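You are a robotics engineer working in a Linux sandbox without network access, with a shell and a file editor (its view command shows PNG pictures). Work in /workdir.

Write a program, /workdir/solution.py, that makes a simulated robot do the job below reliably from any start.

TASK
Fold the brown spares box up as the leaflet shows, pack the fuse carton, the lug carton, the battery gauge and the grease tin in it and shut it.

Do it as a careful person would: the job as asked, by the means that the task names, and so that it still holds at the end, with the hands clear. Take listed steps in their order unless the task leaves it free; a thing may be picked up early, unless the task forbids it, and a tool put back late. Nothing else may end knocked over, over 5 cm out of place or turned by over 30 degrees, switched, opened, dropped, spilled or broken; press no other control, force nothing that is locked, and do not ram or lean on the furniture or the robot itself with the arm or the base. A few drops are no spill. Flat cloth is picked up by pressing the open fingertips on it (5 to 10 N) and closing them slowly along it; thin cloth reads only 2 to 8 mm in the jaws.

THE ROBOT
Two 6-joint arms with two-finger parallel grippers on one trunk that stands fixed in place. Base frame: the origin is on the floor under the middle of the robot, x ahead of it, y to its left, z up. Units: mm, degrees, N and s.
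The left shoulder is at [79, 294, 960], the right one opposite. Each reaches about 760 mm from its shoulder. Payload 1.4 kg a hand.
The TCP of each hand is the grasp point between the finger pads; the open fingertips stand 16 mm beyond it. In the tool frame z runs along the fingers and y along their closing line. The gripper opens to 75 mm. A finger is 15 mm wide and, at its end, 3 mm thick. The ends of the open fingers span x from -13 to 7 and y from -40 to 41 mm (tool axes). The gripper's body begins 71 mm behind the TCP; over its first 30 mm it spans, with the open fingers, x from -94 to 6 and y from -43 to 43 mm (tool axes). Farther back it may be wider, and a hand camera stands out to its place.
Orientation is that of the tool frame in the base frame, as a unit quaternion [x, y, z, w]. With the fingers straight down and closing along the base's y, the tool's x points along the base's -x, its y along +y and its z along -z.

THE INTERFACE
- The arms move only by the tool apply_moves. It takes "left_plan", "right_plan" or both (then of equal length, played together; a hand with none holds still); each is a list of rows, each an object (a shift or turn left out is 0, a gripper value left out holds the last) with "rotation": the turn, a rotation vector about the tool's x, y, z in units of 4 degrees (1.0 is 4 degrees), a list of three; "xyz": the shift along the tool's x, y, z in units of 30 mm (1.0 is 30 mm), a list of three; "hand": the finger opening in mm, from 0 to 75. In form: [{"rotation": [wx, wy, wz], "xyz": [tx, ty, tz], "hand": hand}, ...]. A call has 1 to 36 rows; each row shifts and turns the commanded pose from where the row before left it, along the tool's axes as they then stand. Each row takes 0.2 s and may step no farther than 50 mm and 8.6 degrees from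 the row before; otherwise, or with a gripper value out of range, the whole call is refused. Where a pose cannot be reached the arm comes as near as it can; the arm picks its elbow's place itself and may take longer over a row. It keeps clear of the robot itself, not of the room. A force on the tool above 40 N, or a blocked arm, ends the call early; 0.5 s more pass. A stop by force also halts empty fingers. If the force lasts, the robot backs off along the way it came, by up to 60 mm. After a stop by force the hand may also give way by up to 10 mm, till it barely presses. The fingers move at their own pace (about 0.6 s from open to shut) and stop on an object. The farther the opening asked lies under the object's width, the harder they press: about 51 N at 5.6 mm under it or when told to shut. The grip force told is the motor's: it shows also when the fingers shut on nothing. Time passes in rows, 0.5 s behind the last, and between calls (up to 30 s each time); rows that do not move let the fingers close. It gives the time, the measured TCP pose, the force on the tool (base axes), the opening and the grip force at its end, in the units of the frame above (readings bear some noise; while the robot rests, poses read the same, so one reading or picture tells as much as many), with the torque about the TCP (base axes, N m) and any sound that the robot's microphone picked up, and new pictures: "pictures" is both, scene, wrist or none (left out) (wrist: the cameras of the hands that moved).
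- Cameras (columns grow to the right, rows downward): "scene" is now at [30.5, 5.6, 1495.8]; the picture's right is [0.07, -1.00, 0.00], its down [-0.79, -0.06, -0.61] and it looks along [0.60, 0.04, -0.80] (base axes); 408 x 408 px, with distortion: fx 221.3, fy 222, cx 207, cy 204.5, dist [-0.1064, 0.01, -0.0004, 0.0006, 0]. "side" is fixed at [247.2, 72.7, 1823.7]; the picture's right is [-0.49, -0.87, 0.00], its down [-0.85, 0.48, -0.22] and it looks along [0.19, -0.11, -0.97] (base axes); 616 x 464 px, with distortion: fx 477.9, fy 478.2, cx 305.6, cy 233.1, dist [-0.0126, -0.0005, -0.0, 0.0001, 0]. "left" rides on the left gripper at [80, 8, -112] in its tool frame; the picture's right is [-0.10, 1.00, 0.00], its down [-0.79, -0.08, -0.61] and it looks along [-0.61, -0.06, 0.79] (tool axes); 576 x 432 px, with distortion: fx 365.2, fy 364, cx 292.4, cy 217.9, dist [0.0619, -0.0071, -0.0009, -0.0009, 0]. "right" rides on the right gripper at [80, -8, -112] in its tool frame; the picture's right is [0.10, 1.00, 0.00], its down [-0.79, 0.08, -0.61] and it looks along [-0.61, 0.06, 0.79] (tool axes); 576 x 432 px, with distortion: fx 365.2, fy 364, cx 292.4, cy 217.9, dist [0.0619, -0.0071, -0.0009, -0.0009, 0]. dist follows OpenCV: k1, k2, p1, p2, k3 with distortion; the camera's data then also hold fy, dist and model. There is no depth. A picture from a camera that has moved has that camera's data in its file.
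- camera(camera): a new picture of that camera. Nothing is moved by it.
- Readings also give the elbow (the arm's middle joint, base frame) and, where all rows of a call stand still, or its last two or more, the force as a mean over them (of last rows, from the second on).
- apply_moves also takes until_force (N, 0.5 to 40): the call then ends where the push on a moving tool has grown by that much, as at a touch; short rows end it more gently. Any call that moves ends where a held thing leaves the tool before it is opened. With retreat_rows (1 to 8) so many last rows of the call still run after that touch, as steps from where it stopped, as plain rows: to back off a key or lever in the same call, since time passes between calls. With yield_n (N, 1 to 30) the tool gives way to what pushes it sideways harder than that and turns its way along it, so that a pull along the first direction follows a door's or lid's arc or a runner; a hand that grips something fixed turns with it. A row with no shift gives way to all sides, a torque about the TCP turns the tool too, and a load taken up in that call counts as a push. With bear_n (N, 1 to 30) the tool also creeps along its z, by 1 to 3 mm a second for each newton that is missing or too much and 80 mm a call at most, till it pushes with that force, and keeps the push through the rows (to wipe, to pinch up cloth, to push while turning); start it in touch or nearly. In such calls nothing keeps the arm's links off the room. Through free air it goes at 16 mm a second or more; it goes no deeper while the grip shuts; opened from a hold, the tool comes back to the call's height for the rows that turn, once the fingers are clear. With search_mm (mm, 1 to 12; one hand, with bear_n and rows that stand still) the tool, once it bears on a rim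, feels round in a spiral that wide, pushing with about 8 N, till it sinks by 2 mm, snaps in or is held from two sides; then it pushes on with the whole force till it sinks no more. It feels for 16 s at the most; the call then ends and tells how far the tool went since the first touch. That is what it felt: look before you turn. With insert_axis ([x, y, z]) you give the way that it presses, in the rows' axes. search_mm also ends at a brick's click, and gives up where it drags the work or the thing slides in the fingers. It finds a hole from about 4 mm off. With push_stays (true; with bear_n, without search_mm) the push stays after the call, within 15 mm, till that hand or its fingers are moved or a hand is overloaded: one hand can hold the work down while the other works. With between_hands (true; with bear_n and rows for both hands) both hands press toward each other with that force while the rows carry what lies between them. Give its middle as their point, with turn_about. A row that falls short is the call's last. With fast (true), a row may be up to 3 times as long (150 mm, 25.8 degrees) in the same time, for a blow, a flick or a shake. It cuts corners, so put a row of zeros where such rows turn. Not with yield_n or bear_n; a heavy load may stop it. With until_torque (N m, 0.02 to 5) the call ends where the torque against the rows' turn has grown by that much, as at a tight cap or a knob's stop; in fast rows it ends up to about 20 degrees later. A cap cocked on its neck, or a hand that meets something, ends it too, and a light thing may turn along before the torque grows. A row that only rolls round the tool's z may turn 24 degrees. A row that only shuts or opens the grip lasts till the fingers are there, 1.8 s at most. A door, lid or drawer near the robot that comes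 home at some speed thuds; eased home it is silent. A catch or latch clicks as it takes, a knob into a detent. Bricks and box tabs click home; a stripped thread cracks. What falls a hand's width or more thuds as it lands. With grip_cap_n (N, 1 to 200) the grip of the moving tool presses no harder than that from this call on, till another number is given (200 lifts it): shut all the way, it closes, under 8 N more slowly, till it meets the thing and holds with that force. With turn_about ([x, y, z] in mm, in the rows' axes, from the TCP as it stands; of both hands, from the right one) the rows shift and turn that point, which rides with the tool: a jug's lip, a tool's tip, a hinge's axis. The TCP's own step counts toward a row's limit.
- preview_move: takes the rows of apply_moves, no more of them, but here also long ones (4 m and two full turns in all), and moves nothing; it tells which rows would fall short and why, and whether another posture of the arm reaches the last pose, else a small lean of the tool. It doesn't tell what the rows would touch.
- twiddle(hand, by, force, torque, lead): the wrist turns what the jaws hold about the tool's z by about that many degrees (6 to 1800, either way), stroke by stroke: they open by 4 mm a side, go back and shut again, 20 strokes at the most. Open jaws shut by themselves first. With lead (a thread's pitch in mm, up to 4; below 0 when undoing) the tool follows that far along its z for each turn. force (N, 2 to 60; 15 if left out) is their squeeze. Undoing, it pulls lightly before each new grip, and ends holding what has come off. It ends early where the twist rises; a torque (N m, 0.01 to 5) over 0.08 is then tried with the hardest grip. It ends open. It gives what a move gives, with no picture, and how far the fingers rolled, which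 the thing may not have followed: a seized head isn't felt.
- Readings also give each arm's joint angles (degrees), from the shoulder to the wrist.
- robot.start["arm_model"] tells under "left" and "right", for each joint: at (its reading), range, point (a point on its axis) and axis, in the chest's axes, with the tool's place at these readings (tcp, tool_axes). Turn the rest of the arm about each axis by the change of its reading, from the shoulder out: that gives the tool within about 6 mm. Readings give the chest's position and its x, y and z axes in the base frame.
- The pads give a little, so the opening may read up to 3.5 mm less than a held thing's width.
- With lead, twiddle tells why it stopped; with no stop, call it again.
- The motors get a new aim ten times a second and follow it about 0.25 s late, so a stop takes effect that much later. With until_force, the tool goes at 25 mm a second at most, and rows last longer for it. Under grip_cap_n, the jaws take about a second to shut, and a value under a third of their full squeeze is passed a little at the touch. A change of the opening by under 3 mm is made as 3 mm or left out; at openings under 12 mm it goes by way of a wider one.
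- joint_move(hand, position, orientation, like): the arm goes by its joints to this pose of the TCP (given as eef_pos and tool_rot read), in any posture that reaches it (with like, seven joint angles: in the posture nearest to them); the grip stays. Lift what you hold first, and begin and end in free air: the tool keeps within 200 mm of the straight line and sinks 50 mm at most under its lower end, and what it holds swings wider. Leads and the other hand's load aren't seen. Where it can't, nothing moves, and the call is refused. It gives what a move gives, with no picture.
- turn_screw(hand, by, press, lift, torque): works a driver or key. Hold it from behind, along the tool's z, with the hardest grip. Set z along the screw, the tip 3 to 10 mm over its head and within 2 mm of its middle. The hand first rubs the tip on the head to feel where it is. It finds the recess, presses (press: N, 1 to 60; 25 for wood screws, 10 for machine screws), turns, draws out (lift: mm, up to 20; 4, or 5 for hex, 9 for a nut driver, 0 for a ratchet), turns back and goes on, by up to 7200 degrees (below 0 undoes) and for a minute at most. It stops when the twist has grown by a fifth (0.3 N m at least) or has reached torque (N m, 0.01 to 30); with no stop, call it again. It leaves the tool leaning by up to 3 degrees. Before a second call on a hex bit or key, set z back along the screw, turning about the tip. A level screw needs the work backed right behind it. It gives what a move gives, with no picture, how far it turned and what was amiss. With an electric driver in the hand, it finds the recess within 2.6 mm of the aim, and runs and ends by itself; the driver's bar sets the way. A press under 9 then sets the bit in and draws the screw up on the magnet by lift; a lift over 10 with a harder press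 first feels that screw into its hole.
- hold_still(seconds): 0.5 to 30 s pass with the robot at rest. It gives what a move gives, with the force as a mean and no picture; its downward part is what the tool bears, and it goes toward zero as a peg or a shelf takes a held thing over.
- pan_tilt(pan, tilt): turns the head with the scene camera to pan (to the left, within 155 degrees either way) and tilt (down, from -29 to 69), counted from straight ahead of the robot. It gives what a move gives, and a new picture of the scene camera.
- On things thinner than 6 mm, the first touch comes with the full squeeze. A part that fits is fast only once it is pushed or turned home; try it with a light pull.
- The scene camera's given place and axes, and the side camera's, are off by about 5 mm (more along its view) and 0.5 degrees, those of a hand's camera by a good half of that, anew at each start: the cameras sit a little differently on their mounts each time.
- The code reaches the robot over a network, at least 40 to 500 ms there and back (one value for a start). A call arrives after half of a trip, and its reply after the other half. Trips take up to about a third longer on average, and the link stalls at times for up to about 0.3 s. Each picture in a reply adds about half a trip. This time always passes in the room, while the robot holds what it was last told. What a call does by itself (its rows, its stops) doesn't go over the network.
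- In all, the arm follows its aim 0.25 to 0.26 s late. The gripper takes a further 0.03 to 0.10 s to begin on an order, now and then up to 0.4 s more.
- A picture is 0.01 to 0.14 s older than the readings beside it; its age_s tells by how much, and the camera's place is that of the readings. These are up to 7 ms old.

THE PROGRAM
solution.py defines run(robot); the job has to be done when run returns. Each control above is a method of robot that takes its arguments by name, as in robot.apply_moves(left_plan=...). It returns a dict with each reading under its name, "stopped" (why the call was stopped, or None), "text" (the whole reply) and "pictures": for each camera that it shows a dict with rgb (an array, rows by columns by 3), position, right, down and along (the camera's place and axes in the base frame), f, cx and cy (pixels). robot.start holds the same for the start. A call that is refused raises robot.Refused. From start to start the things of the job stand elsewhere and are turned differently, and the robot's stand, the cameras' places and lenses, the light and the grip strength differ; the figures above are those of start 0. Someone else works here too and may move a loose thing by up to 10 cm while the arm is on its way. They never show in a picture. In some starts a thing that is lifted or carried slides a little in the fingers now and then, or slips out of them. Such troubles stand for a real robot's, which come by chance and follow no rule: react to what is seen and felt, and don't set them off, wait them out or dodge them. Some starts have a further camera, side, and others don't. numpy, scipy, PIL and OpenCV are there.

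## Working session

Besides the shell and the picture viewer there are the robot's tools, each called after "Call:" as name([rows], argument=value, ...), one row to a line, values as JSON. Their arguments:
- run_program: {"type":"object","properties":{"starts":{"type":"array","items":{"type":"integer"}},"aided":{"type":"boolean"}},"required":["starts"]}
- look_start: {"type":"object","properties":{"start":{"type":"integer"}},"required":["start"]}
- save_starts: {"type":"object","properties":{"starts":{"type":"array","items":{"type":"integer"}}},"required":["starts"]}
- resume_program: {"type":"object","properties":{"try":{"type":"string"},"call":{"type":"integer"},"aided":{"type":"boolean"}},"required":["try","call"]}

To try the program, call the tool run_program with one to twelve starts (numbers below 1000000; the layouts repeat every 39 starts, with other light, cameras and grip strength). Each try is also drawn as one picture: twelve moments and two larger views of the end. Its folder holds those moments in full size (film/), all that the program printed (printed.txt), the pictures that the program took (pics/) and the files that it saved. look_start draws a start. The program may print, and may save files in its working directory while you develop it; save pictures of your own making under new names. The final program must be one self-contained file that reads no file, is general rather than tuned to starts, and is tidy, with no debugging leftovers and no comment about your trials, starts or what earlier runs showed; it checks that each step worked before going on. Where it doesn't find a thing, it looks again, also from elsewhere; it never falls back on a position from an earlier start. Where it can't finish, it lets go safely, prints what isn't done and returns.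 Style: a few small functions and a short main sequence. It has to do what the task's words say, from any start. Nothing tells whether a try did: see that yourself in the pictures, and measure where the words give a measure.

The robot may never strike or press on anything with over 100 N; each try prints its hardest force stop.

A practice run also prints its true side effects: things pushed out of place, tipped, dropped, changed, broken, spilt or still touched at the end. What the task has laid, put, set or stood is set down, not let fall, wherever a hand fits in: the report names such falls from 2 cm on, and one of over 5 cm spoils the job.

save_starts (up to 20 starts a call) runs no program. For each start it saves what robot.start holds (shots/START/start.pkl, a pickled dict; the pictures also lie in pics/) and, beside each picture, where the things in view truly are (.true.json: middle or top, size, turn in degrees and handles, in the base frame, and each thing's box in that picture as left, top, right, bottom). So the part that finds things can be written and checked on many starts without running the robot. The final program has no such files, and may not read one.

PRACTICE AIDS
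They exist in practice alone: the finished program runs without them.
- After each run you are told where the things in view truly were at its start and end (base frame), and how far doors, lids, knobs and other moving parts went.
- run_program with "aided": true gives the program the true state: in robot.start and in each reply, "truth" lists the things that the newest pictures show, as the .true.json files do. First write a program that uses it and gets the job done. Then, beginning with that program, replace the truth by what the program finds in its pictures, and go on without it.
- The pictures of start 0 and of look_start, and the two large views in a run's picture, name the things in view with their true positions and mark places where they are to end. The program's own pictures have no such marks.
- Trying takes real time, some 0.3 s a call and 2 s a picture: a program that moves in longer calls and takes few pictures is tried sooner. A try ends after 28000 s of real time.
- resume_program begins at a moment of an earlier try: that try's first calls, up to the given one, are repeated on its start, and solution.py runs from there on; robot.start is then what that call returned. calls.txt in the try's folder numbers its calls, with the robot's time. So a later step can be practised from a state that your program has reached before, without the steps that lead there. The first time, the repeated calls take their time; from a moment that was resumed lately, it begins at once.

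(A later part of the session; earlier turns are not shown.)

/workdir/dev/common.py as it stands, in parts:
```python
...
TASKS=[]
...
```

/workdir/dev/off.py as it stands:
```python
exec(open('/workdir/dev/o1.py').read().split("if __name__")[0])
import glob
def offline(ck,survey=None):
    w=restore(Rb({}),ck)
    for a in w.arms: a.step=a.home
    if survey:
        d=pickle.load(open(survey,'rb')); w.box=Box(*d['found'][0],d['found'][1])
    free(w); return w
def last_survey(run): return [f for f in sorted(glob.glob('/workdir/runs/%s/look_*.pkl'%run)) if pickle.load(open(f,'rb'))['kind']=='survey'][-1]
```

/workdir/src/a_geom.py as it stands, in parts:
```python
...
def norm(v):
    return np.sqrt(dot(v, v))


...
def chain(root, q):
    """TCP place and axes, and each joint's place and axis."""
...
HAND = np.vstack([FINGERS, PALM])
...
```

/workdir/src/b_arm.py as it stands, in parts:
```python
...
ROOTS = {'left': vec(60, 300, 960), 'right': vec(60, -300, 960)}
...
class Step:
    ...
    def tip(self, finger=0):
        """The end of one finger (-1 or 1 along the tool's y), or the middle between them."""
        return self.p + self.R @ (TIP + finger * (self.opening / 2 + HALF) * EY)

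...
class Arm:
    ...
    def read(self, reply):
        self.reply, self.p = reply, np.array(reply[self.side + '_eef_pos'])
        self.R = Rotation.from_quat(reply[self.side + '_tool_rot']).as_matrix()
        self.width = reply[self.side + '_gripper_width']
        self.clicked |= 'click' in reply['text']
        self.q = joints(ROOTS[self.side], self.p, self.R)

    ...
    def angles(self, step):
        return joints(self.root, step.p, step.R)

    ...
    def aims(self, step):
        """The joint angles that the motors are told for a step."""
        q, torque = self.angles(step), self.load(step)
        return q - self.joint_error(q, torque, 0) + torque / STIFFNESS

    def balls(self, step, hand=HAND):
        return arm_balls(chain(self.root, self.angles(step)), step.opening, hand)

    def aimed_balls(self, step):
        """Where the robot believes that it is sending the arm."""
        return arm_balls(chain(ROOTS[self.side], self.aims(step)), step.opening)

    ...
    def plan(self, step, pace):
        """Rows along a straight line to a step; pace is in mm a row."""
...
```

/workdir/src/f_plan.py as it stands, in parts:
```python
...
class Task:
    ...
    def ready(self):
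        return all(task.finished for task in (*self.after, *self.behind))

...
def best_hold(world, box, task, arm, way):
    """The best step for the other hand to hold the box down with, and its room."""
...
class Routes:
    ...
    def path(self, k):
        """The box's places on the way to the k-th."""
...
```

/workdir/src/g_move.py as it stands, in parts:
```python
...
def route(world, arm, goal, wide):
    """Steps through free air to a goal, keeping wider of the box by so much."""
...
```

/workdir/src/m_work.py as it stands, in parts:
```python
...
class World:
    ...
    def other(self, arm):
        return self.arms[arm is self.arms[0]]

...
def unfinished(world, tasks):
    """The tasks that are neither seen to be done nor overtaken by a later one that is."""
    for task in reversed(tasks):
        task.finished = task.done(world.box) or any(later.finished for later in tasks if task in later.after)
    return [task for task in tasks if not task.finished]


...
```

View /tmp/m.png

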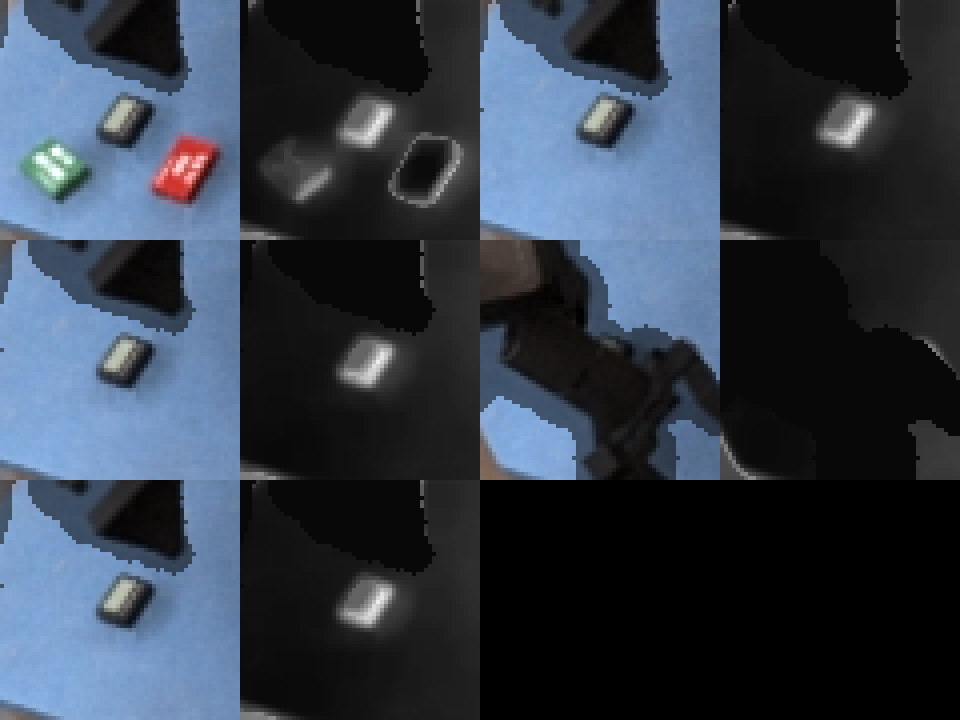

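```bash
cd /workdir/dev && cat > d68.py <<'E'
exec(open('off.py').read())
w=offline('094s69_255'); box=w.box; P=unfinished(w,TASKS); t=[t for t in P if isinstance(t,Ear) and t.ready() and t.name==('front ear',-1)][0]
way=[x for _,x in t.ways if norm(np.hstack(x)-(-123,-116,-105,1))<2][0]; arm=w.arms[0]; h,room=best_hold(w,box,t,arm,way); o=w.other(arm)
print('hold',((h.tip()-box.t)@box.R).round(),room, 'q',o.angles(h).round(),o.aims(h).round(),'z',h.R[:,2],'x',h.R[:,0]); o.step=h
steps=route(w,arm,t.path(box,way)[0],0); n=0
for s in steps:
    out=[]; n+=len(arm.plan(s,32))
    for A,B in ((arm.aimed_balls(s),o.aimed_balls(h)),(arm.balls(s),o.balls(h))):
        D=norm(A[:,None,:3]-B[None,:,:3])-A[:,None,3]-B[None,:,3]; a,b=np.unravel_index(D.argmin(),D.shape); out.append('%.0f (%d,%d) %s %s'%(D.min(),a-len(HAND),b-len(HAND),A[a].round(),B[b].round()))
    print(n,out[0],out[1][:10],arm.aims(s).round())
print(chain(ROOTS['right'],o.aims(h))[2].round(),chain(ROOTS['right'],o.aims(h))[0])
print(chain(ROOTS['left'],arm.aims(steps[-1]))[2].round(),chain(ROOTS['left'],arm.aims(steps[-1]))[0])
E
OMP_NUM_THREADS=1 python3 d68.py; sed -n 255,263p ../runs/094_start69/calls.txt; cat ../src/d_see.py
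```

```text
hold [  -0. -100.    3.] 10.359243325848865 q [ 15.  71.  63.  73.  38. 106.] [ 16.  74.  64.  67.  28. 110.] z [-0.5  0.5 -0.7] x [0.3 0.9 0.4]
1 443 (-41,-5) [ 337.  342. 1023.    2.] [497. -43. 810.  22.] 431 (-41,- [ 24.   5.  89.  79. -31.  63.]
2 426 (-41,-5) [ 347.  329. 1014.    2.] [497. -43. 810.  22.] 413 (-41,- [ 20.   7.  89.  77. -30.  62.]
3 407 (-41,-5) [ 358.  316. 1006.    2.] [497. -43. 810.  22.] 395 (-41,- [ 17.   9.  88.  76. -30.  62.]
4 388 (-41,-5) [367. 301. 997.   2.] [497. -43. 810.  22.] 375 (-41,- [ 13.  10.  88.  74. -29.  61.]
5 368 (-41,-5) [375. 285. 989.   2.] [497. -43. 810.  22.] 355 (-41,- [  9.  12.  88.  72. -28.  60.]
6 347 (-41,-5) [383. 268. 980.   2.] [497. -43. 810.  22.] 335 (-41,- [  6.  14.  88.  71. -27.  59.]
7 326 (-41,-5) [389. 250. 970.   2.] [497. -43. 810.  22.] 313 (-41,- [  2.  15.  88.  69. -26.  58.]
8 304 (-41,-5) [394. 230. 961.   2.] [497. -43. 810.  22.] 292 (-41,- [ -2.  17.  87.  67. -26.  58.]
9 282 (-41,-5) [398. 211. 951.   2.] [497. -43. 810.  22.] 270 (-41,- [ -5.  19.  87.  66. -25.  57.]
10 260 (-41,-5) [400. 190. 941.   2.] [497. -43. 810.  22.] 248 (-27,- [ -9.  20.  87.  64. -24.  56.]
11 236 (-62,-5) [452. 187. 926.   2.] [497. -43. 810.  22.] 222 (-48,- [-13.  22.  87.  62. -23.  55.]
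12 211 (-62,-5) [450. 162. 916.   2.] [497. -43. 810.  22.] 196 (-48,- [-17.  24.  87.  61. -22.  55.]
13 186 (-62,-5) [446. 137. 906.   2.] [497. -43. 810.  22.] 171 (-48,- [-20.  25.  86.  59. -21.  54.]
14 162 (-62,-5) [441. 112. 896.   2.] [497. -43. 810.  22.] 148 (-48,- [-24.  27.  86.  57. -21.  53.]
15 139 (-62,-5) [433.  88. 886.   2.] [497. -43. 810.  22.] 129 (-48,- [-28.  29.  86.  56. -20.  52.]
16 120 (-62,-5) [423.  63. 876.   2.] [497. -43. 810.  22.] 112 (-53,- [-31.  31.  86.  54. -19.  51.]
17 106 (-62,-5) [412.  39. 865.   2.] [497. -43. 810.  22.] 100 (-56,- [-35.  32.  86.  53. -18.  51.]
18 99 (-62,-5) [399.  16. 854.   2.] [497. -43. 810.  22.] 96 (-56,-5 [-39.  34.  85.  51. -17.  50.]
19 86 (-18,6) [400. -52. 959.  15.] [ 443. -192.  946.   46.] 86 (-18,6) [-42.  36.  85.  49. -17.  49.]
20 71 (-18,6) [381. -76. 947.  15.] [ 443. -192.  946.   46.] 74 (2,7) [ [-46.  37.  85.  48. -16.  48.]
21 59 (-18,7) [361. -98. 936.  15.] [ 403. -203.  975.   46.] 53 (2,7) [ [-50.  39.  85.  46. -15.  48.]
22 40 (2,8) [ 354.  -97. 1004.   32.] [ 363. -214. 1003.   46.] 37 (2,8) [ [-53.  41.  85.  44. -14.  47.]
[[  60. -300.  960.]
 [  79. -295.  960.]
 [ 324. -226. 1032.]
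 [ 523. -169.  889.]
 [ 493. -178.  822.]
 [ 493. -178.  822.]] [422.6 -78.4 700.3]
[[  60.  300.  960.]
 [  72.  284.  960.]
 [ 174.  146. 1160.]
 [ 314.  -43. 1067.]
 [ 322.  -53.  995.]
 [ 322.  -53.  995.]] [314.6 -58.6 822.9]
255 612.8 s camera
256 621.9 s apply_moves
257 622.9 s apply_moves
258 623.0 s camera
259 624.8 s apply_moves
260 627.0 s apply_moves
261 632.0 s apply_moves
262 632.8 s joint_move
263 633.6 s joint_move
# ---------------------------------------------------------------- pictures

SEEN_TIP = vec(5.7, 2, 16)


def sample(image, uv):
    """The image at these pixel places; not a number outside it."""
    if not uv.size:
        return np.zeros(uv.shape[:-1])
    flat = uv.astype(np.float32).reshape(-1, uv.shape[-2], 2)
    parts = [cv2.remap(image, u[..., 0], u[..., 1], cv2.INTER_LINEAR, borderMode=cv2.BORDER_CONSTANT,
                       borderValue=(np.nan,) * 4) for u in np.array_split(flat, len(flat) // 30000 + 1)]
    return np.concatenate(parts).reshape(uv.shape[:-1] + image.shape[2:])


def shoot(robot, camera):
    return robot.camera(camera=camera)['pictures'][camera]


class View:
    """A picture with its lens and its camera's pose (R, t) in the base frame."""
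    table_edge = -np.inf

    def __init__(self, picture, gains=1):
        self.f = vec(picture['f'], picture.get('fy', picture['f']))
        self.c = vec(picture['cx'], picture['cy'])
        self.dist = vec(*picture.get('dist', [0] * 5))
        u, _, v = np.linalg.svd(np.array([picture['right'], picture['down'], picture['along']], float).T)
        self.R, self.t = u @ v, vec(*picture['position'])
        self.rgb = cv2.GaussianBlur((picture['rgb'] * gains).astype(np.float32), (0, 0), .7)
        self.brown = (self.rgb[..., 0] - self.rgb[..., 2]) / (self.rgb.sum(2) + 30)
        self.shade = np.log(self.rgb.sum(2) + 30)

    def lens(self, Y):
        z = np.maximum(Y[..., 2], 1)
        x, y = Y[..., 0] / z, Y[..., 1] / z
        r2 = np.minimum(x * x + y * y, 2.5)
        k1, k2, p1, p2, k3 = self.dist
        g = 1 + r2 * (k1 + r2 * (k2 + r2 * k3))
        return np.stack([x * g + 2 * p1 * x * y + p2 * (r2 + 2 * x * x),
                         y * g + p1 * (r2 + 2 * y * y) + 2 * p2 * x * y], -1) * self.f + self.c

    def pixels(self, X):
        return self.lens((X - self.t) @ self.R)

    def rays(self, uv):
        K = np.array([[self.f[0], 0, self.c[0]], [0, self.f[1], self.c[1]], [0, 0, 1]])
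        n = cv2.undistortPointsIter(np.array(uv, float).reshape(-1, 1, 2), K, self.dist, None, None, (3, 30, 1e-9))
        return np.c_[n[:, 0], np.ones(len(n))] @ self.R.T

    def hide(self, balls):
        """Blank out what these balls cover."""
        depth, mask = (balls[:, :3] - self.t) @ self.R[:, 2], np.zeros(self.brown.shape, np.uint8)
        for (u, v), r, z in zip(self.pixels(balls[:, :3]), balls[:, 3], depth):
            if z > 40:
                cv2.circle(mask, (int(u), int(v)), int((1.2 * r + 10) * self.f[0] / z), 1, -1)
        self.rgb[mask > 0] = self.brown[mask > 0] = np.nan


class HandView(View):
    """A new picture of an arm's own camera, with the fingers masked."""

    def __init__(self, arm):
        super().__init__(shoot(arm.robot, arm.side), arm.gains)
        R = self.R @ arm.camera[0].T
        self.q = joints(ROOTS[arm.side], self.t - R @ arm.camera[1], R)
        self.arm, self.torque, self.slack, self.width = arm, arm.torque, arm.slack, arm.width
        self.place()
        R, t = self.mounted()
        hand = np.zeros(self.brown.shape, np.uint8)
        finger = np.array([(8, -2, 18), (8, 5, 18), (-12, -2, 18), (-12, 5, 18), (8, -2, -70), (8, 30, -70),
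                           (-90, -2, -70), (-90, 15, -70)]) + vec(0, self.width / 2, 0)
        for part in (finger, finger * vec(1, -1, 1), np.array(list(itertools.product((8, -94), (-70, 70), (-66, -90))))):
            cv2.fillConvexPoly(hand, cv2.convexHull(self.lens((part - t) @ R).astype(np.int32)), 1)
        self.brown[cv2.dilate(hand, np.ones((9, 9), np.uint8)) > 0] = np.nan

    def mounted(self):
        return turned(self.arm.mount[3:]) @ self.arm.camera[0], self.arm.camera[1] + self.arm.mount[:3]

    def modelled(self):
        p, R = chain(self.arm.root, self.q + self.arm.joint_error(self.q, self.torque, self.slack))[:2]
        Q, t = self.mounted()
        return R @ Q, p + R @ t

    def place(self):
        self.R, self.t = self.modelled()

    def tip_pixels(self):
        R, t = self.mounted()
        tip = SEEN_TIP + vec(0, self.width / 2, 0)
        return self.lens((np.array([tip, tip * vec(1, -1, 1)]) - t) @ R)


def rough_match(view, box, span=30, turn=8, step=3):
    """Shift and turn a view over the table until the flat blank's outline fits; gives the score."""
    xs, ys = np.arange(-220, 220, 1.5), np.arange(-260, 390, 1.5)
    grid = box.t + np.stack([*np.meshgrid(xs, ys), np.full((len(ys), len(xs)), 2.)], -1) @ box.R.T
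    top = sample(view.brown, view.pixels(grid))
    top[(grid - view.t) @ view.R[:, 2] < 20] = np.nan
    top = cv2.GaussianBlur(np.nan_to_num(np.clip(top / .06, -1, 1)).astype(np.float32), (0, 0), 1)
    rim = box.contours(view.t)[0] & (EDGE_PANEL > 0)
    P, out, eye = EDGE_AT[rim][::2, :2], EDGE_OUT[rim][::2, :2], (view.t - box.t) @ box.R
    d = np.arange(-span, span + .1, step)
    shifts, tried = np.stack(np.meshgrid(d, d), -1).reshape(-1, 1, 2), []
    for a in np.arange(-turn, turn + .1, 1.5):
        Q = turned(a * EZ)[:2, :2]
        inner, outer = (sample(top, ((P + k * out - eye[:2]) @ Q.T + eye[:2] + shifts - (xs[0], ys[0])) / 1.5)
                        for k in (-3, 3))
        score = np.nansum(np.minimum(inner, -outer).clip(-.5, 1) - .5 * (-inner).clip(0, 1), 1)
        score -= .03 * np.hypot(*shifts[:, 0].T) + .1 * abs(a)
        tried.append((score.max(), a, *shifts[score.argmax(), 0]))
    score, a, dx, dy = max(tried)
    view.R, view.t = turned(-a * EZ) @ view.R, view.t - turned(-a * EZ) @ box.way(dx, dy)
    return score


class Edges:
    """Where the box's edges are found in a view, within a reach (pixels) of where they should be."""

    def __init__(self, view, box, reach, skip=()):
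        P, out, normal = box.edges()
        clear, over = box.contours(view.t, view.table_edge)
        wanted = np.array([not set(skip) & set(lineage(name)) for name in PANELS])[EDGE_PANEL]
        index = np.nonzero((clear | over) & wanted & ((P - view.t) @ view.R[:, 2] > 30))[0]
        P, out, normal, clear = P[index], out[index], normal[index], clear[index]
        face = -HALF * np.sign(dot(view.t - P, normal) * dot(view.t - P, out))[:, None]
        uv, along, outward = view.pixels(P + normal * face + np.stack([0 * out, cross(out, normal), out]))
        n = unit((along - uv)[:, ::-1] * (1, -1))
        n *= np.sign(dot(outward - uv, n))[:, None]
        s = np.arange(-reach - 3, reach + 3.1)
        brown, shade = (sample(image, uv[:, None] + s[:, None] * n[:, None]) for image in (view.brown, view.shade))
        inner, outer, s = (brown[:, :-6] + brown[:, 1:-5]) / 2, (brown[:, 6:] + brown[:, 5:-1]) / 2, s[3:-3]
        drop = np.where(clear[:, None], (outer < .02) * (brown[:, 2:-4] - brown[:, 4:-2]) / .04,
                        abs(shade[:, 2:-4] - shade[:, 4:-2]) / .12)
        drop = np.nan_to_num(drop * (inner > .04))
        k, i = (drop * (1 - .3 * (s / reach) ** 2)).argmax(1), np.arange(len(P))
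        good = (drop[i, k] > 1) & (k > 0) & (k < len(s) - 1)
        k = k.clip(1, len(s) - 2)
        a, b, c = drop[i, k - 1], drop[i, k], drop[i, k + 1]
        off = s[k] + np.clip((a - c) / (2 * (a - 2 * b + c) - 1e-9), -1, 1)
        self.view, self.index, self.face, self.n = view, index[good], face[good], n[good]
        self.seen, self.weight = (uv + off[:, None] * n)[good], np.where(clear, 1, .4)[good]
        inner, outer = inner[:, reach], outer[:, reach]
        shown = np.isfinite(inner + outer)
        self.found, self.wrong = (good & clear).sum(), (~good & ((inner < -.04) | clear & (abs(outer - .2) < .12))).sum()
        merit = np.where(good, 1 - .5 * (off / reach) ** 2, -.3 - .7 * (inner < 0) - .3 * clear * (outer > .04))
        self.score = (merit * np.where(clear, 1, .6) * norm(along - uv) * norm(P - view.t) / view.f[0])[shown].sum()

    def misfit(self, edges):
        P, _, normal = (part[self.index] for part in edges)
        return dot(self.view.pixels(P + normal * self.face) - self.seen, self.n)


def fit_box(views, box, loose, slack, creases={}, reaches=(6, 4, 3, 3), skip=()):
    """Fit the box's place (loose: mm, degrees), some creases and the views' poses (slack) to the card's edges."""
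    spread = np.r_[loose[0], loose, list(creases.values()), np.tile(np.repeat(slack, 3), len(views))]
    poses, x = [(view.R, view.t) for view in views], np.zeros(len(spread))

    def state(x):
        place, angles, moves = np.split(x * spread, (3, 3 + len(creases)))
        for view, (R, t), move in zip(views, poses, moves.reshape(-1, 6)):
            view.R, view.t = turned(move[3:]) @ R, t + move[:3]
        return Box(*(box.place + place), {**box.angles, **{n: box.angles[n] + d for n, d in zip(creases, angles)}})

    def misfit(x):
        edges = state(x).edges()
        return np.concatenate([match.misfit(edges) for match in matches])
    for reach in reaches:
        guess = state(x)
        matches = [Edges(view, guess, reach, skip) for view in views]
        r = misfit(x)
        J = np.array([(misfit(x + e / 100) - r) * 100 for e in np.eye(len(x))]).T
        for _ in range(3):
            w = .25 * np.concatenate([match.weight for match in matches]) / (1 + (4 * r / reach) ** 2)
            H = J.T @ (J * w[:, None]) + np.eye(len(x))
            x = x - np.linalg.solve(H, J.T @ (w * r) + x)
            r = misfit(x)
    found = state(x)
    found.support, found.wrong = np.sum([(match.found, match.wrong) for match in matches], axis=0)
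    found.doubt = np.linalg.inv(H) * np.outer(spread, spread)
    return found


def agrees(fit):
    return fit.wrong < 12 + .4 * fit.support


def fingertips(views):
    """Where the two open fingers end in a hand's pictures, or None."""
    image, found = np.percentile([v.rgb.max(2) for v in views], 70, axis=0).astype(np.float32), []
    for u, v in views[0].tip_pixels().astype(int) - 30:
        patch = cv2.resize(image[v:v + 60, u:u + 60], None, fx=4, fy=4, interpolation=cv2.INTER_CUBIC)
        dark = patch < (np.percentile(patch, 2) + np.median(patch[:40])) / 2
        _, labels = cv2.connectedComponents(dark.astype(np.uint8))
        low = labels[-1][labels[-1] > 0]
        ys, xs = np.nonzero(labels == np.bincount(low).argmax()) if len(low) else ([0], [0])
        end = xs[ys < min(ys) + 12] if min(ys) > 4 else [0]
        if not 8 < np.ptp(end) < 44:
            return None
        found.append((u + (end.mean() + .5) / 4 - .5, v + ys.min() / 4 - .5))
    return np.array(found)
```

```bash
cd /workdir; ls; wc -l src/*.py; cat src/a_geom.py src/b_arm.py
```

```text
dev
old
pics
runs
shots
solution.py
src
start0
   182 src/a_geom.py
   178 src/b_arm.py
   143 src/c_box.py
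   201 src/d_see.py
   106 src/e_find.py
   190 src/f_plan.py
    55 src/g_move.py
    75 src/h_cal.py
   298 src/i_fold.py
   348 src/j_roll.py
    91 src/k_items.py
   184 src/l_pack.py
   182 src/m_work.py
    31 src/n_start.py
    15 src/z_main.py
  2279 total
import itertools
import re
from contextlib import suppress
from copy import copy
from functools import partial

import cv2
import numpy as np
from scipy.optimize import least_squares
from scipy.sparse.csgraph import dijkstra
from scipy.spatial.transform import Rotation

# ---------------------------------------------------------------- geometry

TABLE = 740.0
EX, EY, EZ = np.eye(3)
ZERO = np.zeros(3)
DOWN = np.diag([-1.0, 1.0, -1.0])


class Trouble(Exception):
    """A step that could not be done."""


def vec(*v):
    return np.array(v, float)


def norm(v):
    return np.sqrt(dot(v, v))


def unit(v):
    return v / (norm(v)[..., None] + 1e-12)


def dot(a, b):
    return np.einsum('...i,...i->...', a, b)


def cross(a, b):
    return a[..., (1, 2, 0)] * b[..., (2, 0, 1)] - a[..., (2, 0, 1)] * b[..., (1, 2, 0)]


def apply(R, v):
    return dot(R, np.asarray(v)[..., None, :])


def least(*values):
    return np.min(np.broadcast_arrays(*values), axis=0)


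def sind(a):
    return np.sin(np.radians(a))


def cosd(a):
    return np.cos(np.radians(a))


def wrap(angle):
    return (angle + 180) % 360 - 180


def turned(w):
    """Rotation matrix of a rotation vector in degrees."""
    w = np.radians(np.asarray(w, float))
    if w.ndim == 1:
        return cv2.Rodrigues(w)[0]
    return Rotation.from_rotvec(w.reshape(-1, 3)).as_matrix().reshape(w.shape + (3,))


def turn_of(R):
    return np.degrees(Rotation.from_matrix(R).as_rotvec())


def frame(z, x):
    z = unit(np.asarray(z, float))
    x = unit(x - np.dot(x, z) * z)
    return np.c_[x, cross(z, x), z]


# ---------------------------------------------------------------- arm model
# Joints: yaw, shoulder, elbow, wrist pitch, wrist yaw, roll (degrees, alike for both arms).
# These functions also take whole arrays of poses.

UPPER, FORE, CRANK = 263.9, 252.2, 13.8
LOWEST, HIGHEST = vec(-110, -60, 22, -88, -88, -118), vec(110, 118, 172, 88, 88, 118)
STIFFNESS = np.radians(vec(80, 80, 80, 10, 10, 10))
FRICTION = vec(.25, .83, .58, .43, .47, .4)
MASSES = np.triu(np.tile(vec(0, 1.47, .98, .47, .4, .65), (6, 1)))


def chain(root, q):
    """TCP place and axes, and each joint's place and axis."""
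    yaw, lift, elbow, pitch, swing, roll = (q[..., i, None] for i in range(6))
    out, n = cosd(yaw) * EX + sind(yaw) * EY, cosd(yaw) * EY - sind(yaw) * EX
    upper, fore, d = (sind(a) * out + cosd(a) * EZ for a in (lift, lift + elbow - CRANK, lift + elbow + pitch))
    points = root + np.stack([0 * d, 20 * out, UPPER * upper, FORE * fore, 74 * d, 0 * d], -2).cumsum(-2)
    z, x0 = cosd(swing) * d + sind(swing) * n, cross(n, d)
    x = cosd(roll) * x0 + sind(roll) * cross(z, x0)
    return (points[..., 4, :] + 166 * z + 44.5 * x, np.stack([x, cross(z, x), z], -1), points,
            np.stack([EZ + 0 * n, n, n, n, -x0, z], -2))


def joints(root, p, R):
    """Joint angles for a TCP pose; out of reach, the elbow's angle goes on below its limit."""
    x, z = R[..., 0], R[..., 2]
    w = p - 44.5 * x - 166 * z - root
    out = unit(w * (1, 1, 0))
    n = cross(EZ, out)
    d = unit(z - dot(z, n)[..., None] * n)
    r, h, x0 = dot(w - 74 * d, out) - 20, w[..., 2] - 74 * d[..., 2], cross(n, d)
    bend = (r * r + h * h - UPPER ** 2 - FORE ** 2) / (2 * UPPER * FORE)
    elbow = np.arccos(np.clip(bend, -1, 1)) - np.clip(bend - 1, 0, 1)
    lift = np.arctan2(r, h) - np.arctan2(FORE * np.sin(elbow), UPPER + FORE * np.cos(elbow))
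    pitch = np.arctan2(dot(d, out), d[..., 2]) % (2 * np.pi)
    q = [np.arctan2(out[..., 1], out[..., 0]), lift, elbow, pitch - lift - elbow,
         np.arcsin(np.clip(dot(z, n), -1, 1)), np.arctan2(dot(x, cross(z, x0)), dot(x, x0))]
    return np.degrees(np.stack(q, -1)) + vec(0, 0, CRANK, -CRANK, 0, 0)


def joint_margin(q):
    return (np.minimum(q - LOWEST, HIGHEST - q) * vec(1, 1, .6, 1, 1, 1)).min(-1)


def weight_torque(links):
    _, R, P, axes = links
    centres = np.concatenate([P[..., :1, :], (P[..., 1:4, :] + P[..., 2:5, :]) / 2,
                              P[..., 4:, :] + vec(10, 75)[:, None] * R[..., None, :, 2]], -2)
    return 9.81e-3 * cross(MASSES @ centres - MASSES.sum(1)[:, None] * P, axes)[..., 2]


def finger_balls():
    """One finger as balls (x, y outward from its pad, z, radius) in the tool frame."""
    balls = []
    for z, x0, x1, thick in ((13, -2, 3, 3), (0, -10, 3, 5), (-15, -19, 2, 8), (-32, -32, 0, 13),
                             (-48, -52, -2, 18), (-64, -84, -4, 22)):
        for x in np.linspace(x0, x1, max(2, int((x1 - x0) / 12) + 1)):
            r = thick * (1 - .6 * (x1 - x) / (x1 - x0 + 20)) / 2
            balls.append((x, r, z, r + 1))
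    return np.array(balls)


FINGERS = np.vstack([finger_balls(), finger_balls() * vec(1, -1, 1, 1)])
PALM = np.array([(x, y, -82, 15) for x in (-82, -57, -32, -7) for y in (-32, 0, 32)]
                + [(-44.5, 0, z, 31) for z in (-110, -135, -160)]
                + [(80, 0, -112, 22), (50, 0, -114, 9), (25, 0, -115, 9), (0, 0, -116, 9), (-85, 0, -112, 20)])
HAND = np.vstack([FINGERS, PALM])
HAND_OUTLINE = np.array([(3, 2, 13, 3), (3, -2, 13, 3), (-82, 32, -82, 15), (-82, -32, -82, 15), (-7, 32, -82, 15),
                         (-7, -32, -82, 15), (80, 0, -112, 22)])


def with_radii(centres, radii):
    return np.concatenate([centres, np.broadcast_to(radii, centres.shape[:-1])[..., None]], -1)


def hand_balls(p, R, opening, hand=HAND):
    spread = (np.sign(hand[:, 1]) * (hand[:, 2] > -70))[:, None] * EY * np.asarray(opening)[..., None, None] / 2
    return with_radii(p[..., None, :] + (hand[:, :3] + spread) @ np.swapaxes(R, -1, -2), hand[:, 3])


def arm_balls(links, opening, hand=HAND):
    """The hand, wrist and forearm as balls (x, y, z, radius)."""
    p, R, P, axes = links
    elbow, pitch, swing, m = P[..., 2, :], P[..., 3, :], P[..., 4, :], axes[..., 4, :]
    rest = [swing, swing + 40 * m, swing + 55 * m, pitch + 35 * m + (swing - pitch) / 3]
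    rest += [pitch + (elbow - pitch) * t for t in ((0, .2, .4, .6, .8, 1) if hand is HAND else (0,))]
    radii = ([33, 33, 32, 28, 38] + [46] * 5)[:len(rest)]
    return np.concatenate([hand_balls(p, R, opening, hand), with_radii(np.stack(rest, -2), radii)], -2)


def gap(balls, others):
    """How far each set of balls keeps from one other set."""
    a, b = balls[..., :3], others.reshape(-1, 4)
    far = np.sqrt(np.abs(dot(a, a)[..., None] + dot(b[:, :3], b[:, :3]) - 2 * a @ b[:, :3].T))
    return ((far - b[:, 3]).min(-1, initial=999) - balls[..., 3]).min(-1)


def trunk_gap(balls):
    ahead, over = np.maximum(balls[..., 0] - 160, 0), np.maximum(abs(balls[..., 2] - 875) - 25, 0)
    return (np.hypot(ahead, over) - balls[..., 3]).min(-1)
# ---------------------------------------------------------------- arm control

TIP = vec(3, 0, 16)
FLEX = vec(0, .06, .2, .26, .25, .25)
BACKLASH = vec(.13, .07, .02, .05, .04, .07)
ROOTS = {'left': vec(60, 300, 960), 'right': vec(60, -300, 960)}
PARKED = {'left': vec(26, 1, 92, 79, -28, 64), 'right': vec(-26, 1, 92, 79, 28, -64)}
STILL = dict(xyz=[0, 0, 0])


class Step:
    """A true tool pose with its opening, and the force and moment (N m) that the tool is to exert there."""

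    def __init__(self, p, R, opening, force=ZERO, moment=ZERO):
        self.p, self.R, self.opening, self.force, self.moment = self.parts = p, R, opening, force, moment

    def __getitem__(self, index):
        return Step(*(part[index] for part in self.parts))

    def tip(self, finger=0):
        """The end of one finger (-1 or 1 along the tool's y), or the middle between them."""
        return self.p + self.R @ (TIP + finger * (self.opening / 2 + HALF) * EY)

    def but(self, shift=ZERO, opening=None):
        """The step without its load, shifted or opened otherwise."""
        return Step(self.p + shift, self.R, self.opening if opening is None else opening)

    def back(self, distance):
        """The step without its load, drawn back along the fingers."""
        return self.but(-distance * self.R[..., 2])

    def pushing(self, force, at=None, moment=ZERO):
        lever = ((self.tip() if at is None else at) - self.p) / 1000
        return Step(self.p, self.R, self.opening, self.force + force, self.moment + moment + cross(lever, force))


def stack(steps):
    return Step(*(np.array(part, float) for part in zip(*(step.parts for step in steps))))


def with_tip(point, R, opening, finger=0):
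    return Step(point - Step(ZERO, R, opening).tip(finger), R, opening)


class Arm:
    """One arm, driven in true poses: its joint offsets, give and friction are allowed for."""

    def __init__(self, robot, side):
        self.robot, self.side, self.root = robot, side, ROOTS[side]
        self.offset, self.flex, self.mount = np.zeros(6), FLEX.copy(), np.zeros(6)
        self.droop, self.slack, self.clicked, self.taken = np.zeros(6), np.zeros(6), False, None
        self.home = Step(*chain(self.root, PARKED[side])[:2], 75)
        self.parked = self.balls(self.home, HAND_OUTLINE)[2:]
        self.read(robot.start)
        self.rebase()
        self.told, self.grip, self.gains, self.creep = min(self.width, 75.0), 0, 1, 0
        view = View(robot.start['pictures'][side])
        self.camera = self.R.T @ view.R, self.R.T @ (view.t - self.p)

    def read(self, reply):
        self.reply, self.p = reply, np.array(reply[self.side + '_eef_pos'])
        self.R = Rotation.from_quat(reply[self.side + '_tool_rot']).as_matrix()
        self.width = reply[self.side + '_gripper_width']
        self.clicked |= 'click' in reply['text']
        self.q = joints(ROOTS[self.side], self.p, self.R)

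    def rebase(self):
        """Carry on from the measured pose, as the robot does after a stop."""
        self.sent, self.aim, self.wish, self.torque = (self.p, self.R), self.q, self.q, np.zeros(6)
        self.step = self.pose()

    def aim_at(self, p, R):
        """Tell the robot a pose outright, so that its aim and ours are in step."""
        with suppress(self.robot.Refused):
            self.read(self.robot.joint_move(hand=self.side, position=p.tolist(), like=self.reply[self.side + '_joint angles'],
                                            orientation=Rotation.from_matrix(R).as_quat().tolist()))

    def joint_error(self, q, torque, slack):
        load = weight_torque(chain(ZERO, q)) - .55 * torque
        return self.offset + self.flex * load + .07 * np.tanh(load / .1) - BACKLASH * slack

    def pose(self):
        return Step(*chain(self.root, self.q + self.joint_error(self.q, self.torque, self.slack))[:2], self.width)

    def angles(self, step):
        return joints(self.root, step.p, step.R)

    def load(self, step):
        p, _, points, axes = chain(self.root, self.angles(step))
        return dot(axes, cross(p[..., None, :] - points, step.force[..., None, :]) / 1000 + step.moment[..., None, :])

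    def aims(self, step):
        """The joint angles that the motors are told for a step."""
        q, torque = self.angles(step), self.load(step)
        return q - self.joint_error(q, torque, 0) + torque / STIFFNESS

    def balls(self, step, hand=HAND):
        return arm_balls(chain(self.root, self.angles(step)), step.opening, hand)

    def aimed_balls(self, step):
        """Where the robot believes that it is sending the arm."""
        return arm_balls(chain(ROOTS[self.side], self.aims(step)), step.opening)

    def rows(self, q, torque, opening, fast):
        """Rows that bring the true joint angles to q while the joints exert this torque."""
        wish = q - self.joint_error(q, torque, 0)
        aim = wish + torque / STIFFNESS
        self.slack = np.clip(self.slack + (aim - self.aim) / .1, -1, 1)
        self.aim, self.torque, self.wish = aim, torque, wish + BACKLASH * self.slack
        told = np.clip(aim + (FRICTION + BACKLASH) * self.slack - self.droop, LOWEST + .5, HIGHEST - .5)
        (p0, R0), (p, R) = self.sent, chain(ROOTS[self.side], told)[:2]
        self.sent, w = (p, R), turn_of(R0.T @ R)
        if self.grip:
            self.told = 0.0
        elif abs(opening - self.told) >= 3.05:
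            self.told = float(np.clip(opening, 0, 75))
        n = int(max(norm(p - p0) / 48, norm(w) / 8.4) / (3 if fast else 1)) + 1
        return [dict(xyz=((R0 @ turned(w * i / n)).T @ (p - p0) / n / 30).tolist(), rotation=(w / n / 4).tolist(),
                     hand=self.told) for i in range(n)]

    def plan(self, step, pace):
        """Rows along a straight line to a step; pace is in mm a row."""
        a, self.step, rows = self.step, step, []
        w, t0, t1 = turn_of(step.R @ a.R.T), self.torque, self.load(step)
        n = int(max(norm(step.tip() - a.tip()), 4.5 * norm(w), 3 * abs(t1 - t0).max()) / pace) + 1
        for s in np.arange(1, n + 1) / n:
            between = with_tip(a.tip() + s * (step.tip() - a.tip()), turned(s * w) @ a.R, 0)
            rows += self.rows(self.angles(between), t0 + s * (t1 - t0), a.opening + s * (step.opening - a.opening), pace > 48)
        return rows

    def go(self, *steps, pace=12):
        play({self: steps}, pace)

    def wait(self, rows=4):
        self.go(*[self.step] * rows)


def send(plans, fast=False):
    """Play rows for one or both arms and let them come to rest; gives the row at which card left the jaws, if any."""
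    robot, count = next(iter(plans)).robot, max(map(len, plans.values())) + 2
    for i in range(0, count, 36):
        n = min(36, count - i)
        rows = {arm.side + '_plan': (r[i:i + n] + [STILL] * n)[:n] for arm, r in plans.items()}
        try:
            reply = robot.apply_moves(pictures='none', grip_cap_n=max(arm.grip for arm in plans) or 200, fast=fast, **rows)
            ended = reply['stopped'] or 'out of reach' in reply['text'] and 'out of reach'
        except robot.Refused as refusal:
            reply, ended = robot.hold_still(seconds=.5), str(refusal)
        for arm in next(iter(plans)).pair:
            arm.read(reply)
            if ended:
                arm.rebase()
                if not reply['stopped']:
                    arm.aim_at(*arm.sent)
        slipped = ended and re.search(r'row (\d+).*left the tool', ended)
        if slipped:
            return i + int(slipped[1])
        if ended:
            raise Trouble('a move was cut short: ' + ended)


def play(paths, pace=12):
    """Move arms through their steps, in time with each other."""
    for _ in range(3):
        plans, ends = {arm: [] for arm in paths}, []
        for steps in zip(*paths.values()):
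            for arm, step in zip(paths, steps):
                plans[arm] += arm.plan(step, pace)
            ends.append(max(map(len, plans.values())))
            for rows in plans.values():
                rows += [STILL] * (ends[-1] - len(rows))
        held = {other: other.step for other in arm.pair if other not in paths}
        stop = send(plans, pace > 48)
        if not stop:
            return
        for other, step in held.items():
            send({other: other.plan(step, 6)})
        paths = {arm: steps[np.searchsorted(ends[:-1], stop):] for arm, steps in paths.items()}
```

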